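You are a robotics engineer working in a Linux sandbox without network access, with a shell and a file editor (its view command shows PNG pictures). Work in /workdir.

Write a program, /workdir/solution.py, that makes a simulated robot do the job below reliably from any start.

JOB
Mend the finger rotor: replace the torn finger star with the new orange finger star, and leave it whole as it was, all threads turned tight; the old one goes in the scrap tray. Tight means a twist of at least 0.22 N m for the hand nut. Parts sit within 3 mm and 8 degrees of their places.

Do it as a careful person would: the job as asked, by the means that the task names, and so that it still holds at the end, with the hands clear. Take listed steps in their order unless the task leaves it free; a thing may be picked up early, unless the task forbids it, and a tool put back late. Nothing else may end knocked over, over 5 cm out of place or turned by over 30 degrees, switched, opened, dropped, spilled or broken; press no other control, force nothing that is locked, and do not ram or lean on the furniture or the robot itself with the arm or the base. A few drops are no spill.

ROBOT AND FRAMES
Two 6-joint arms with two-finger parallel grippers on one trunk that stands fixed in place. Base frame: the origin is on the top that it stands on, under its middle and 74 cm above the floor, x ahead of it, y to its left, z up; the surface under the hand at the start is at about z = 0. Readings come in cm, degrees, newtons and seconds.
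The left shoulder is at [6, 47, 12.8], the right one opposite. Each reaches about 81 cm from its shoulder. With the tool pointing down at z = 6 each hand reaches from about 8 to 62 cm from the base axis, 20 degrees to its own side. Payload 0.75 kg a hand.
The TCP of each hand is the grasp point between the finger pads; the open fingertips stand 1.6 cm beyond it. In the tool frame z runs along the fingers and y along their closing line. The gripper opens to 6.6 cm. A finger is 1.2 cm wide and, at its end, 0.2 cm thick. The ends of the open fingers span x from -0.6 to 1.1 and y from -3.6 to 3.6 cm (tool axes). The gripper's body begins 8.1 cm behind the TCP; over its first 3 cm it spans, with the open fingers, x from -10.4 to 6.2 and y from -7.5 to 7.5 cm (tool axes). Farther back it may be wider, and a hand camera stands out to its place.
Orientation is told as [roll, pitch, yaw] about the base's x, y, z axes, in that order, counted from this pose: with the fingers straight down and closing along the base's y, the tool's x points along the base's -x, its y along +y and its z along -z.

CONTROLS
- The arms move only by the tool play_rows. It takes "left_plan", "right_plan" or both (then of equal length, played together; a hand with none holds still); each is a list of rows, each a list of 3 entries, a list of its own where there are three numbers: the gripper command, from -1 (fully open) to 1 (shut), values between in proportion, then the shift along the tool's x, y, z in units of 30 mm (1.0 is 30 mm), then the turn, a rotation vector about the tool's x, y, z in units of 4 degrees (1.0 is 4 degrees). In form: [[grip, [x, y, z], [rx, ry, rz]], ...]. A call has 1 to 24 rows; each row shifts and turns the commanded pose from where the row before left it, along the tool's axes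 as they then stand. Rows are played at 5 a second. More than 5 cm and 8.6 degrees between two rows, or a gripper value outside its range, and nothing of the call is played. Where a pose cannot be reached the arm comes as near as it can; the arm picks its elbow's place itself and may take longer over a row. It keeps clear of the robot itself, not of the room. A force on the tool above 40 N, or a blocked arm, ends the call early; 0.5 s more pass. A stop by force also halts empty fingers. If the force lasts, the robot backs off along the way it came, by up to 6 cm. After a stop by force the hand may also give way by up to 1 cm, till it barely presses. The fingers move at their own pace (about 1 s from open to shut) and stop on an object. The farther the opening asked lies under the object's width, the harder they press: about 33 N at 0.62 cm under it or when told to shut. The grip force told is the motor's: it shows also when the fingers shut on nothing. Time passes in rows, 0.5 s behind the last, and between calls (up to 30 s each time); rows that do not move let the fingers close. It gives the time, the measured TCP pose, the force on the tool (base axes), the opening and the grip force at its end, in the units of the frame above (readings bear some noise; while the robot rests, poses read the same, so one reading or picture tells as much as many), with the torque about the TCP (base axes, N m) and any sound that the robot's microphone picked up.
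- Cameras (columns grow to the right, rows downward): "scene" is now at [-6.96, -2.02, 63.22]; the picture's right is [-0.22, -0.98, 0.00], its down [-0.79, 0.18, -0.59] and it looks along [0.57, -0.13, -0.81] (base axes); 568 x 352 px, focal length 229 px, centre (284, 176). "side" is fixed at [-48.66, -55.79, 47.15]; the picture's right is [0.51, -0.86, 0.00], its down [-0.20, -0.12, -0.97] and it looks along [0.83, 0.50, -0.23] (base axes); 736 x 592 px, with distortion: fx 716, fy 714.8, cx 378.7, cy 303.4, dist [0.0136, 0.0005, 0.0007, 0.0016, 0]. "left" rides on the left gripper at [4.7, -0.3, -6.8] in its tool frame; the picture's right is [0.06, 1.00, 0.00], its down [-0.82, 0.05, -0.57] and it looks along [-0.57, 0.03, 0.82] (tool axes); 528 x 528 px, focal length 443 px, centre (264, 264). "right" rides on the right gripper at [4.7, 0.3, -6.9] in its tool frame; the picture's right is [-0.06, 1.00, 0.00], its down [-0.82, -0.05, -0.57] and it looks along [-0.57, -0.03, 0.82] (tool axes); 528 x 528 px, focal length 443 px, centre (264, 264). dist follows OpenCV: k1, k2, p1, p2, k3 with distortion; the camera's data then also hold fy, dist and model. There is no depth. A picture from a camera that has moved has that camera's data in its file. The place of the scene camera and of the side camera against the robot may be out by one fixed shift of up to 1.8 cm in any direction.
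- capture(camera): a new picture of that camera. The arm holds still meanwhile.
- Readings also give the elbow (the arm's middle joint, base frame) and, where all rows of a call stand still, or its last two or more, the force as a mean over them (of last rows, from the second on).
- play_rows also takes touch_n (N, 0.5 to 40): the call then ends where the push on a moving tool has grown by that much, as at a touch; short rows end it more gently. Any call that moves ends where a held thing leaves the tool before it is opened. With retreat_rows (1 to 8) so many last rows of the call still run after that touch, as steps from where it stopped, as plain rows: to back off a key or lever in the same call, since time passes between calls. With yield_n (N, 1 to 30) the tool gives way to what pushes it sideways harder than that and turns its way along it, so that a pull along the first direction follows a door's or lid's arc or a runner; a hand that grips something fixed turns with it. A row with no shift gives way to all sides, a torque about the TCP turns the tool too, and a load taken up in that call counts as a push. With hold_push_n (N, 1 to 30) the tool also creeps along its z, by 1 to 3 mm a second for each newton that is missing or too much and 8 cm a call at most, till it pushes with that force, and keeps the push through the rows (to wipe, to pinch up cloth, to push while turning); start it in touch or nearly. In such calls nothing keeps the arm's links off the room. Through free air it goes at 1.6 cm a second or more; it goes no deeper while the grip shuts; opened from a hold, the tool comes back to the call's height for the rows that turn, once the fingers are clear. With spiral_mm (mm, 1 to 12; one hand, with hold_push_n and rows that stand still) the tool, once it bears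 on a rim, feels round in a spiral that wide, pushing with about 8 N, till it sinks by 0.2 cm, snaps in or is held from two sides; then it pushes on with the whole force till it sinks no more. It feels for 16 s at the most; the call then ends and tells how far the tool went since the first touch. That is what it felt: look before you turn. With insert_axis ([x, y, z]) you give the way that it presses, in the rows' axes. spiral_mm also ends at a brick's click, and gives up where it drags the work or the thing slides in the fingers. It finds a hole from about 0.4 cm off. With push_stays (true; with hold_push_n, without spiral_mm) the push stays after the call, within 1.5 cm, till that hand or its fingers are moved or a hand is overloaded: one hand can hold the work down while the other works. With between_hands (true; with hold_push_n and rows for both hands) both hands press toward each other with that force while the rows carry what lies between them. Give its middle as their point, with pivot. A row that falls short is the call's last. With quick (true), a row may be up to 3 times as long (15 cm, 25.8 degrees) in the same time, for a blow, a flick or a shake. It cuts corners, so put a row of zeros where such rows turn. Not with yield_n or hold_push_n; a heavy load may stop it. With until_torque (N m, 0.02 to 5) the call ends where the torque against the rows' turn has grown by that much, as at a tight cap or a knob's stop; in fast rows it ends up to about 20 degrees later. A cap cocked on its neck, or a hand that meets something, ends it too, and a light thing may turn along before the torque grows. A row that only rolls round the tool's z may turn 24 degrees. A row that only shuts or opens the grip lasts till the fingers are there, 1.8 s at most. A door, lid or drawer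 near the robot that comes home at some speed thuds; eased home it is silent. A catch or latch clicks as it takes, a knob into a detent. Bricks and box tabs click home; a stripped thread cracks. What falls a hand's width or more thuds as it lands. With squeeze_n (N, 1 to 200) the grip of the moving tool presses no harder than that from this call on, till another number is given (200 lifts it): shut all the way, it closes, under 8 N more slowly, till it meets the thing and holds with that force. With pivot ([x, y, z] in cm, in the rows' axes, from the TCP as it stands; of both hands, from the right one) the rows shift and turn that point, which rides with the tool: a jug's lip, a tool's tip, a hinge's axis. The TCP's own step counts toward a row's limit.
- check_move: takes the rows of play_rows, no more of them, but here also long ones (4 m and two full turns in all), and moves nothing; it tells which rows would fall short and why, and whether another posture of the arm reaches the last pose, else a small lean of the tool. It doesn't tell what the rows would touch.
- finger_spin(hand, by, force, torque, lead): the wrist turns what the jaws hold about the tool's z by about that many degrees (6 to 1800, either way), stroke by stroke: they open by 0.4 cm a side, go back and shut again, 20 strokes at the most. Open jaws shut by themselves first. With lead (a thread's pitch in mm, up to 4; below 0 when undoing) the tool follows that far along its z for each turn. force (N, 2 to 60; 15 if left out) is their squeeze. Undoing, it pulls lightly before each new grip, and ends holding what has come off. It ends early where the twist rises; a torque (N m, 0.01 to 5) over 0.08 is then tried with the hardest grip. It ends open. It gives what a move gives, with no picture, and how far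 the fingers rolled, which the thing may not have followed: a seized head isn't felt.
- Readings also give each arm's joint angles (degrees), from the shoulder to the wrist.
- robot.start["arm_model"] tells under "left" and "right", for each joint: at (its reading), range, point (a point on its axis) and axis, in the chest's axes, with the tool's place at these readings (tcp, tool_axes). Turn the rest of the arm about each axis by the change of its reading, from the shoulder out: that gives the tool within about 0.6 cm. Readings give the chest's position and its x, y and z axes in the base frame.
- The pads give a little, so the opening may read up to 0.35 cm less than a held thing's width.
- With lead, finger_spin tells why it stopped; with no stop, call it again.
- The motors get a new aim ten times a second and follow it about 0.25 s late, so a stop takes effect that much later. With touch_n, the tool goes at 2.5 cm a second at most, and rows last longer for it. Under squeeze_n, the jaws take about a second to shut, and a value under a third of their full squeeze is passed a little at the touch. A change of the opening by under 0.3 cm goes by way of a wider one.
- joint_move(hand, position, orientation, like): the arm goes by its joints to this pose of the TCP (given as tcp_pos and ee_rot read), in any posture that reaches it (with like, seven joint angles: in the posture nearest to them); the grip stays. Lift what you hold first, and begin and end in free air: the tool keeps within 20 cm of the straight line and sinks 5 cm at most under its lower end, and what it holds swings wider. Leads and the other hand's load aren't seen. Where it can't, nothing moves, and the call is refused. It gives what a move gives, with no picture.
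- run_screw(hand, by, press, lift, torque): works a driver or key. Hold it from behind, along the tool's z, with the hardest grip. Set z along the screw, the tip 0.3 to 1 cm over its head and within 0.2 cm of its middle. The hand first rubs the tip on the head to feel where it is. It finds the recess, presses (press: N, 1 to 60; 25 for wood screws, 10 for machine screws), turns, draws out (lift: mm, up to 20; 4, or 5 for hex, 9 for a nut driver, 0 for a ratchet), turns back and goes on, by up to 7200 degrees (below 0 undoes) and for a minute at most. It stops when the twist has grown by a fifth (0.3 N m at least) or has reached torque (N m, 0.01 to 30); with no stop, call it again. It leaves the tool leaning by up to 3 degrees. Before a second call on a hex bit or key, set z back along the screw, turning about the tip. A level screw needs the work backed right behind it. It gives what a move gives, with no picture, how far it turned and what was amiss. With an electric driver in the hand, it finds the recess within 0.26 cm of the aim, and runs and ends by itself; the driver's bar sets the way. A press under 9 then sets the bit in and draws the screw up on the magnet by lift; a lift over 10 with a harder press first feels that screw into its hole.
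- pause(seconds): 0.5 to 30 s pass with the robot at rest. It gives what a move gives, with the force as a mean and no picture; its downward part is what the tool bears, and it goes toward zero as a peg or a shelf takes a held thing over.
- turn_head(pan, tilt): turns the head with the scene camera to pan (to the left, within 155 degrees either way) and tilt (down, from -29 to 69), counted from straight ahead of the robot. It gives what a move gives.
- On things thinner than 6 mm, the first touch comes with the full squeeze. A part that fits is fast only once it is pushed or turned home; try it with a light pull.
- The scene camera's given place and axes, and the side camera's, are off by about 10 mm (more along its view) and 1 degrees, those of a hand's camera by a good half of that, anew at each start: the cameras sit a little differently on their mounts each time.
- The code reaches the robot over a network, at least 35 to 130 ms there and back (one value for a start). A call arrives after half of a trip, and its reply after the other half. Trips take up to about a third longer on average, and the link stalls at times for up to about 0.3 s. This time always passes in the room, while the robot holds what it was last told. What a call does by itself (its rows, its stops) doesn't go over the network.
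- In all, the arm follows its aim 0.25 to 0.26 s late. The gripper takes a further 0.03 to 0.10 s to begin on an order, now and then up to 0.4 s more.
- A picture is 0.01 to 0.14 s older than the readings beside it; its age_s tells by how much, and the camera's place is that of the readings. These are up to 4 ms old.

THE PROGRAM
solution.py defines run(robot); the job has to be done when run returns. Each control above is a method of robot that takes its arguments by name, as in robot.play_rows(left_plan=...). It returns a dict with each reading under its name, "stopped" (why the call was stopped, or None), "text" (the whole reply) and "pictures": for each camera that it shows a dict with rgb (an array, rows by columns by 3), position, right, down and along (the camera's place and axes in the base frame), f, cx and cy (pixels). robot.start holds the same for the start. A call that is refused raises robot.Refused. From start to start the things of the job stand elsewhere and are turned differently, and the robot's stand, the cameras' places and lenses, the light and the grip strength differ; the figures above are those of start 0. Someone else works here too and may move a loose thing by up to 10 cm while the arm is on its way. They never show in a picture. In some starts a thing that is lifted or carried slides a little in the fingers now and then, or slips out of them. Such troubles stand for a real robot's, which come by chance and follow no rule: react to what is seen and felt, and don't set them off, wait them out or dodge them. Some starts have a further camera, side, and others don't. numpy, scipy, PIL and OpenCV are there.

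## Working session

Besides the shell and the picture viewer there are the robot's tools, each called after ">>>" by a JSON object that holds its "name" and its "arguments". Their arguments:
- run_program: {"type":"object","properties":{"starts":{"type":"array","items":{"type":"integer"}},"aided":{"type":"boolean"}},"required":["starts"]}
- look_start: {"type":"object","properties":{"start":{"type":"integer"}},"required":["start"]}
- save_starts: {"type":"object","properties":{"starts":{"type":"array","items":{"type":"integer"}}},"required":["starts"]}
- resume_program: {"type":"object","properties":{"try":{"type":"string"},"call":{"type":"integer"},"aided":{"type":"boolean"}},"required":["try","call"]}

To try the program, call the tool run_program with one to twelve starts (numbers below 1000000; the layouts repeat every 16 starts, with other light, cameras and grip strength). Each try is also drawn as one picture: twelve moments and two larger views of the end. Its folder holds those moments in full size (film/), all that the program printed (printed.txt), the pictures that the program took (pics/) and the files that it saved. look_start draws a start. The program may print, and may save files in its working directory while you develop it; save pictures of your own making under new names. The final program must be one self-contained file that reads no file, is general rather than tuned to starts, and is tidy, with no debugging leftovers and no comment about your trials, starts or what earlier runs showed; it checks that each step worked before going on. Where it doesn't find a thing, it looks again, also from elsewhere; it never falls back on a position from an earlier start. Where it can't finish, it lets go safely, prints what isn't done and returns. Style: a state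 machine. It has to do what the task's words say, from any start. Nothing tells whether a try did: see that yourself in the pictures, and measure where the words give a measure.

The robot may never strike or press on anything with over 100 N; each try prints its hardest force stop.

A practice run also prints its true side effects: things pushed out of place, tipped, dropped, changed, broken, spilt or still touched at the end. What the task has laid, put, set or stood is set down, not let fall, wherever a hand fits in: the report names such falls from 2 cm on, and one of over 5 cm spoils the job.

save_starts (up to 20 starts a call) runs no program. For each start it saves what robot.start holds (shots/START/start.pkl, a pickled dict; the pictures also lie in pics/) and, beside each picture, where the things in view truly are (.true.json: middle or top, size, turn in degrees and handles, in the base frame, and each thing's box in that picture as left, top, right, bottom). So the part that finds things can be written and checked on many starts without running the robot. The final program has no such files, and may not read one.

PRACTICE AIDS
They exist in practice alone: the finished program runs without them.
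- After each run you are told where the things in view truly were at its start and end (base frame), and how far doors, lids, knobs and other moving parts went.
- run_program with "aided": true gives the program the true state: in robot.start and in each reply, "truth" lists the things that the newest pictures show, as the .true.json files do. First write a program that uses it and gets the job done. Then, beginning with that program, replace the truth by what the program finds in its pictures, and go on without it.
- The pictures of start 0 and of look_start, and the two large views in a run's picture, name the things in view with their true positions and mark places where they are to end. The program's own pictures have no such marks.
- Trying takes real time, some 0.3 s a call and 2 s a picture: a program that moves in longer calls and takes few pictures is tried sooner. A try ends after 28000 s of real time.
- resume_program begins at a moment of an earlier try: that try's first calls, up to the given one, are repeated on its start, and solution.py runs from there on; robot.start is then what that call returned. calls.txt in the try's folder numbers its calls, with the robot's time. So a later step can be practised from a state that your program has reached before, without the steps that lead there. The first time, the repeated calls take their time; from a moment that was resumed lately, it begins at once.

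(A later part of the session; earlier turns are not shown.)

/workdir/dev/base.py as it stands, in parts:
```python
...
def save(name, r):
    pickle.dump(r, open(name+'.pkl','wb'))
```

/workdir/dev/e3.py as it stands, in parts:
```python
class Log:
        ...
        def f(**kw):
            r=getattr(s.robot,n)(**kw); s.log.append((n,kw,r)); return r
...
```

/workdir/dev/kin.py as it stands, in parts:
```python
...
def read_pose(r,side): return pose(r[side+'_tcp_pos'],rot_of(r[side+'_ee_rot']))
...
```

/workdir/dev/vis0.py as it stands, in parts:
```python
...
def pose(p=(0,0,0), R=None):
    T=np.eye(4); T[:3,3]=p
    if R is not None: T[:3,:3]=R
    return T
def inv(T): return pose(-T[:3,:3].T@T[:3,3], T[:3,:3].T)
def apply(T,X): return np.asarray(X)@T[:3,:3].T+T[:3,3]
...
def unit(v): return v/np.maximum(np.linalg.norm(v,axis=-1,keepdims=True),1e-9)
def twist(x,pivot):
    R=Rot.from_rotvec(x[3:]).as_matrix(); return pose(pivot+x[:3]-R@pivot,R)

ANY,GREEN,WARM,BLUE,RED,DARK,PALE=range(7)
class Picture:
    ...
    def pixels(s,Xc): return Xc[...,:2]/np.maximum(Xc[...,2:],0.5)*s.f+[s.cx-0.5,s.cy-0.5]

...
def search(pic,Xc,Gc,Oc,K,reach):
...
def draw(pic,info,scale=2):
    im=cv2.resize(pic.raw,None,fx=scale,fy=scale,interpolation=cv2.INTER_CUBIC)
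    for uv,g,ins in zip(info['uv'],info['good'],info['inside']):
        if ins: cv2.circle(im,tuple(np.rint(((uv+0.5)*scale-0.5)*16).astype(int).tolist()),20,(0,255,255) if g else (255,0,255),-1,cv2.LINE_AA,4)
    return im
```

```bash
cd /workdir; cat > dev/t6.py <<'EOF'
import sys,pickle,time; sys.path.insert(0,'dev')
from kin import *
from vis0 import *
from PIL import Image
from scipy.optimize import least_squares
np.set_printoptions(precision=3,suppress=True,linewidth=200,sign=' ')
def shotT(s): return pose(s['position'],Rot.from_matrix(np.array([s['right'],s['down'],s['along']]).T).as_matrix())
def jaws(w,g):
    a,c,t,k1,k2,k3,k4,x0=g; P=[];G=[];O=[]
    for s in (-1,1):
        A=np.array([x0-a,s*(w/2+c),1.6]);B=A+[2*a,0,0];C=B+[0,s*t,0]
        for p,d,o,n in ((A,B-A,[0,-s,1],12),(A,5*np.array([-k1,s*k4,-1]),[-1,-s,0],25),(C,2.5*np.array([k2,s*k3,-1]),[1,s,0],25)):
            u=np.linspace(0.1,0.9,n)[:,None]; P.append(p+u*d);G.append(np.tile(unit(d),(n,1)));O.append(np.tile(o,(n,1)))
    return np.vstack(P),np.vstack(G),np.vstack(O).astype(float)
g=np.array([0.55,0,0.1,0.22,0.22,0.3,0.05,0])
groups=[]
for st in (1,3,7,12):
    log=pickle.load(open(f'runs/004_start{st}/log.pkl','rb')); last=log[0][2]; V={'left':[],'right':[]}
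    for i,(n,kw,r) in enumerate(log):
        if n=='play_rows': last=r
        if n=='capture':
            side,shot=list(r['pictures'].items())[0]
            if st==1 and i<11: print(last[side+'_width'],last[side+'_grasp_force'])
            if last[side+'_width']>1 and (i<16 or side=='right'): V[side].append((Picture(shot),last[side+'_width']))
    for side in V:
        M0=inv(read_pose(log[0][2],side))@shotT(log[0][2]['pictures'][side]); M0[:3,3]=[4.7,-0.28,-6.79] if side=='left' else [4.7,0.29,-6.92]
        groups.append([st,side,M0,np.zeros(6),V[side]])
def M_of(M0,x): return M0@twist(np.r_[x[:3],np.radians(x[3:])],np.zeros(3))
for gr in groups:
    st,side,M0,x,V=gr; pic,w=V[-1]; P,G,O=jaws(w,g); ci=inv(M0); Xc=apply(ci,P)
    uv=pic.pixels(Xc); t=unit(pic.pixels(Xc+0.01*G@M0[:3,:3])-uv); n=np.c_[t[:,1],-t[:,0]]; n*=np.sign(((pic.pixels(Xc+0.01*O@M0[:3,:3])-uv)*n).sum(1))[:,None]
    dark=cv2.GaussianBlur((pic.tint==DARK).astype(np.float32),(0,0),3)
    a=np.arange(-1.5,1.51,0.1); d=np.array([(i,j,k) for i in a for j in a for k in np.arange(-2,2.1,0.25)])
    U=pic.pixels(Xc[None]-d[:,None]); f=lambda U: dark[U[...,1].astype(int).clip(0,527),U[...,0].astype(int).clip(0,527)]
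    sc=(f(U-5*n)-f(U+5*n)).mean(1); x[:3]=d[sc.argmax()]; print(st,side,x[:3],sc.max())
for reach in (14,10,8,5,3,2,2):
    obs=[]
    for k,(st,side,M0,x,V) in enumerate(groups):
        M=M_of(M0,x)
        for pic,w in V:
            P,G,O=jaws(w,g); uv,n,off,ww,ins=search(pic,apply(inv(M),P),G@M[:3,:3],O@M[:3,:3],np.full(len(P),DARK),reach)
            obs.append((k,pic,w,uv+off[:,None]*n,n,ww/(1+(off/reach*2)**2)**2))
    def res(z):
        out=[z[8:].reshape(-1,6).ravel()/np.tile([.6,.6,1,.1,.1,.1],len(groups))]
        for k,pic,w,tg,n,ww in obs:
            out.append(((pic.pixels(apply(inv(M_of(groups[k][2],z[8+6*k:14+6*k]+ROT[k])),jaws(w,z[:8])[0]))-tg)*n).sum(1)*np.sqrt(ww))
        return np.concatenate(out+[[z[7]*1000]])
    ROT=np.c_[np.zeros((8,3)),[[.47,.12,.28],[.46,-.14,-.15],[.28,.15,.3],[.11,-.41,-.58],[-.16,-.08,-.07],[-.11,.72,.26],[.28,.07,.14],[-.1,.03,.06]]]
    sol=least_squares(res,np.r_[g,np.concatenate([gr[3]-ROT[k] for k,gr in enumerate(groups)])])
    g=sol.x[:8]
    for k,gr in enumerate(groups): gr[3]=sol.x[8+6*k:14+6*k]+ROT[k]
    print(reach,g,np.std(sol.fun))
for gr in groups: print(gr[0],gr[1],gr[3])
ims=[]
for k,i in ((0,0),(0,2),(6,1),(7,0)):
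    st,side,M0,x,V=groups[k]; pic,w=V[i]; M=M_of(M0,x); P,G,O=jaws(w,g)
    uv,n,off,ww,ins=search(pic,apply(inv(M),P),G@M[:3,:3],O@M[:3,:3],np.full(len(P),DARK),3)
    ims.append(draw(pic,dict(uv=uv,good=(ww>.2)&(abs(off)<0.6),inside=ins),1.5))
Image.fromarray(np.vstack([np.hstack(ims[:2])[200:],np.hstack(ims[2:])[200:]])).save('v/a.png')
EOF
python3 dev/t6.py
```

```text
4.61 0.0
3.3 0.2
1.69 0.0
0.0 24.9
6.59 0.0
1 left [ 0.2  0.1 -1. ] 0.8251601
1 right [ 0.1   0.3   0.75] 0.6781924
3 left [ 0.3  0.8  0.5] 0.715341
3 right [ 0.5   0.1  -0.25] 0.73726386
7 left [ 0.1  0.2 -1. ] 0.81373316
7 right [ 0.8  0.5  1.5] 0.65777427
12 left [-1.   0.3  0. ] 0.75828964
12 right [-0.4  0.2 -1. ] 0.77636546
14 [ 0.503 -0.004  0.122  0.333  0.206  0.411  0.088  0.   ] 0.4892990617228385
10 [ 0.497 -0.005  0.168  0.359  0.2    0.442  0.1    0.   ] 0.2835706324224309
8 [ 0.497 -0.005  0.17   0.361  0.198  0.447  0.1    0.   ] 0.24360244720311267
5 [ 0.497 -0.005  0.171  0.361  0.198  0.447  0.1    0.   ] 0.21148648049486105
3 [ 0.497 -0.005  0.172  0.361  0.198  0.448  0.1    0.   ] 0.19693396252419162
2 [ 0.497 -0.005  0.174  0.361  0.197  0.448  0.1    0.   ] 0.18675265576414243
2 [ 0.497 -0.005  0.174  0.361  0.197  0.448  0.1    0.   ] 0.18611073089122038
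1 left [ 0.149  0.124 -0.834  0.442  0.301  0.182]
1 right [ 0.113  0.352  0.882  0.403 -0.247 -0.269]
3 left [ 0.213  0.779  0.631  0.176  0.376  0.365]
3 right [ 0.665  0.151 -0.326  0.212 -0.57  -0.415]
7 left [ 0.036  0.137 -0.928 -0.131  0.187 -0.239]
7 right [ 0.718  0.511  1.435 -0.204  0.529  0.247]
12 left [-1.008  0.318 -0.002  0.27   0.094  0.332]
12 right [-0.373  0.201 -1.019 -0.018 -0.124  0.316]
```

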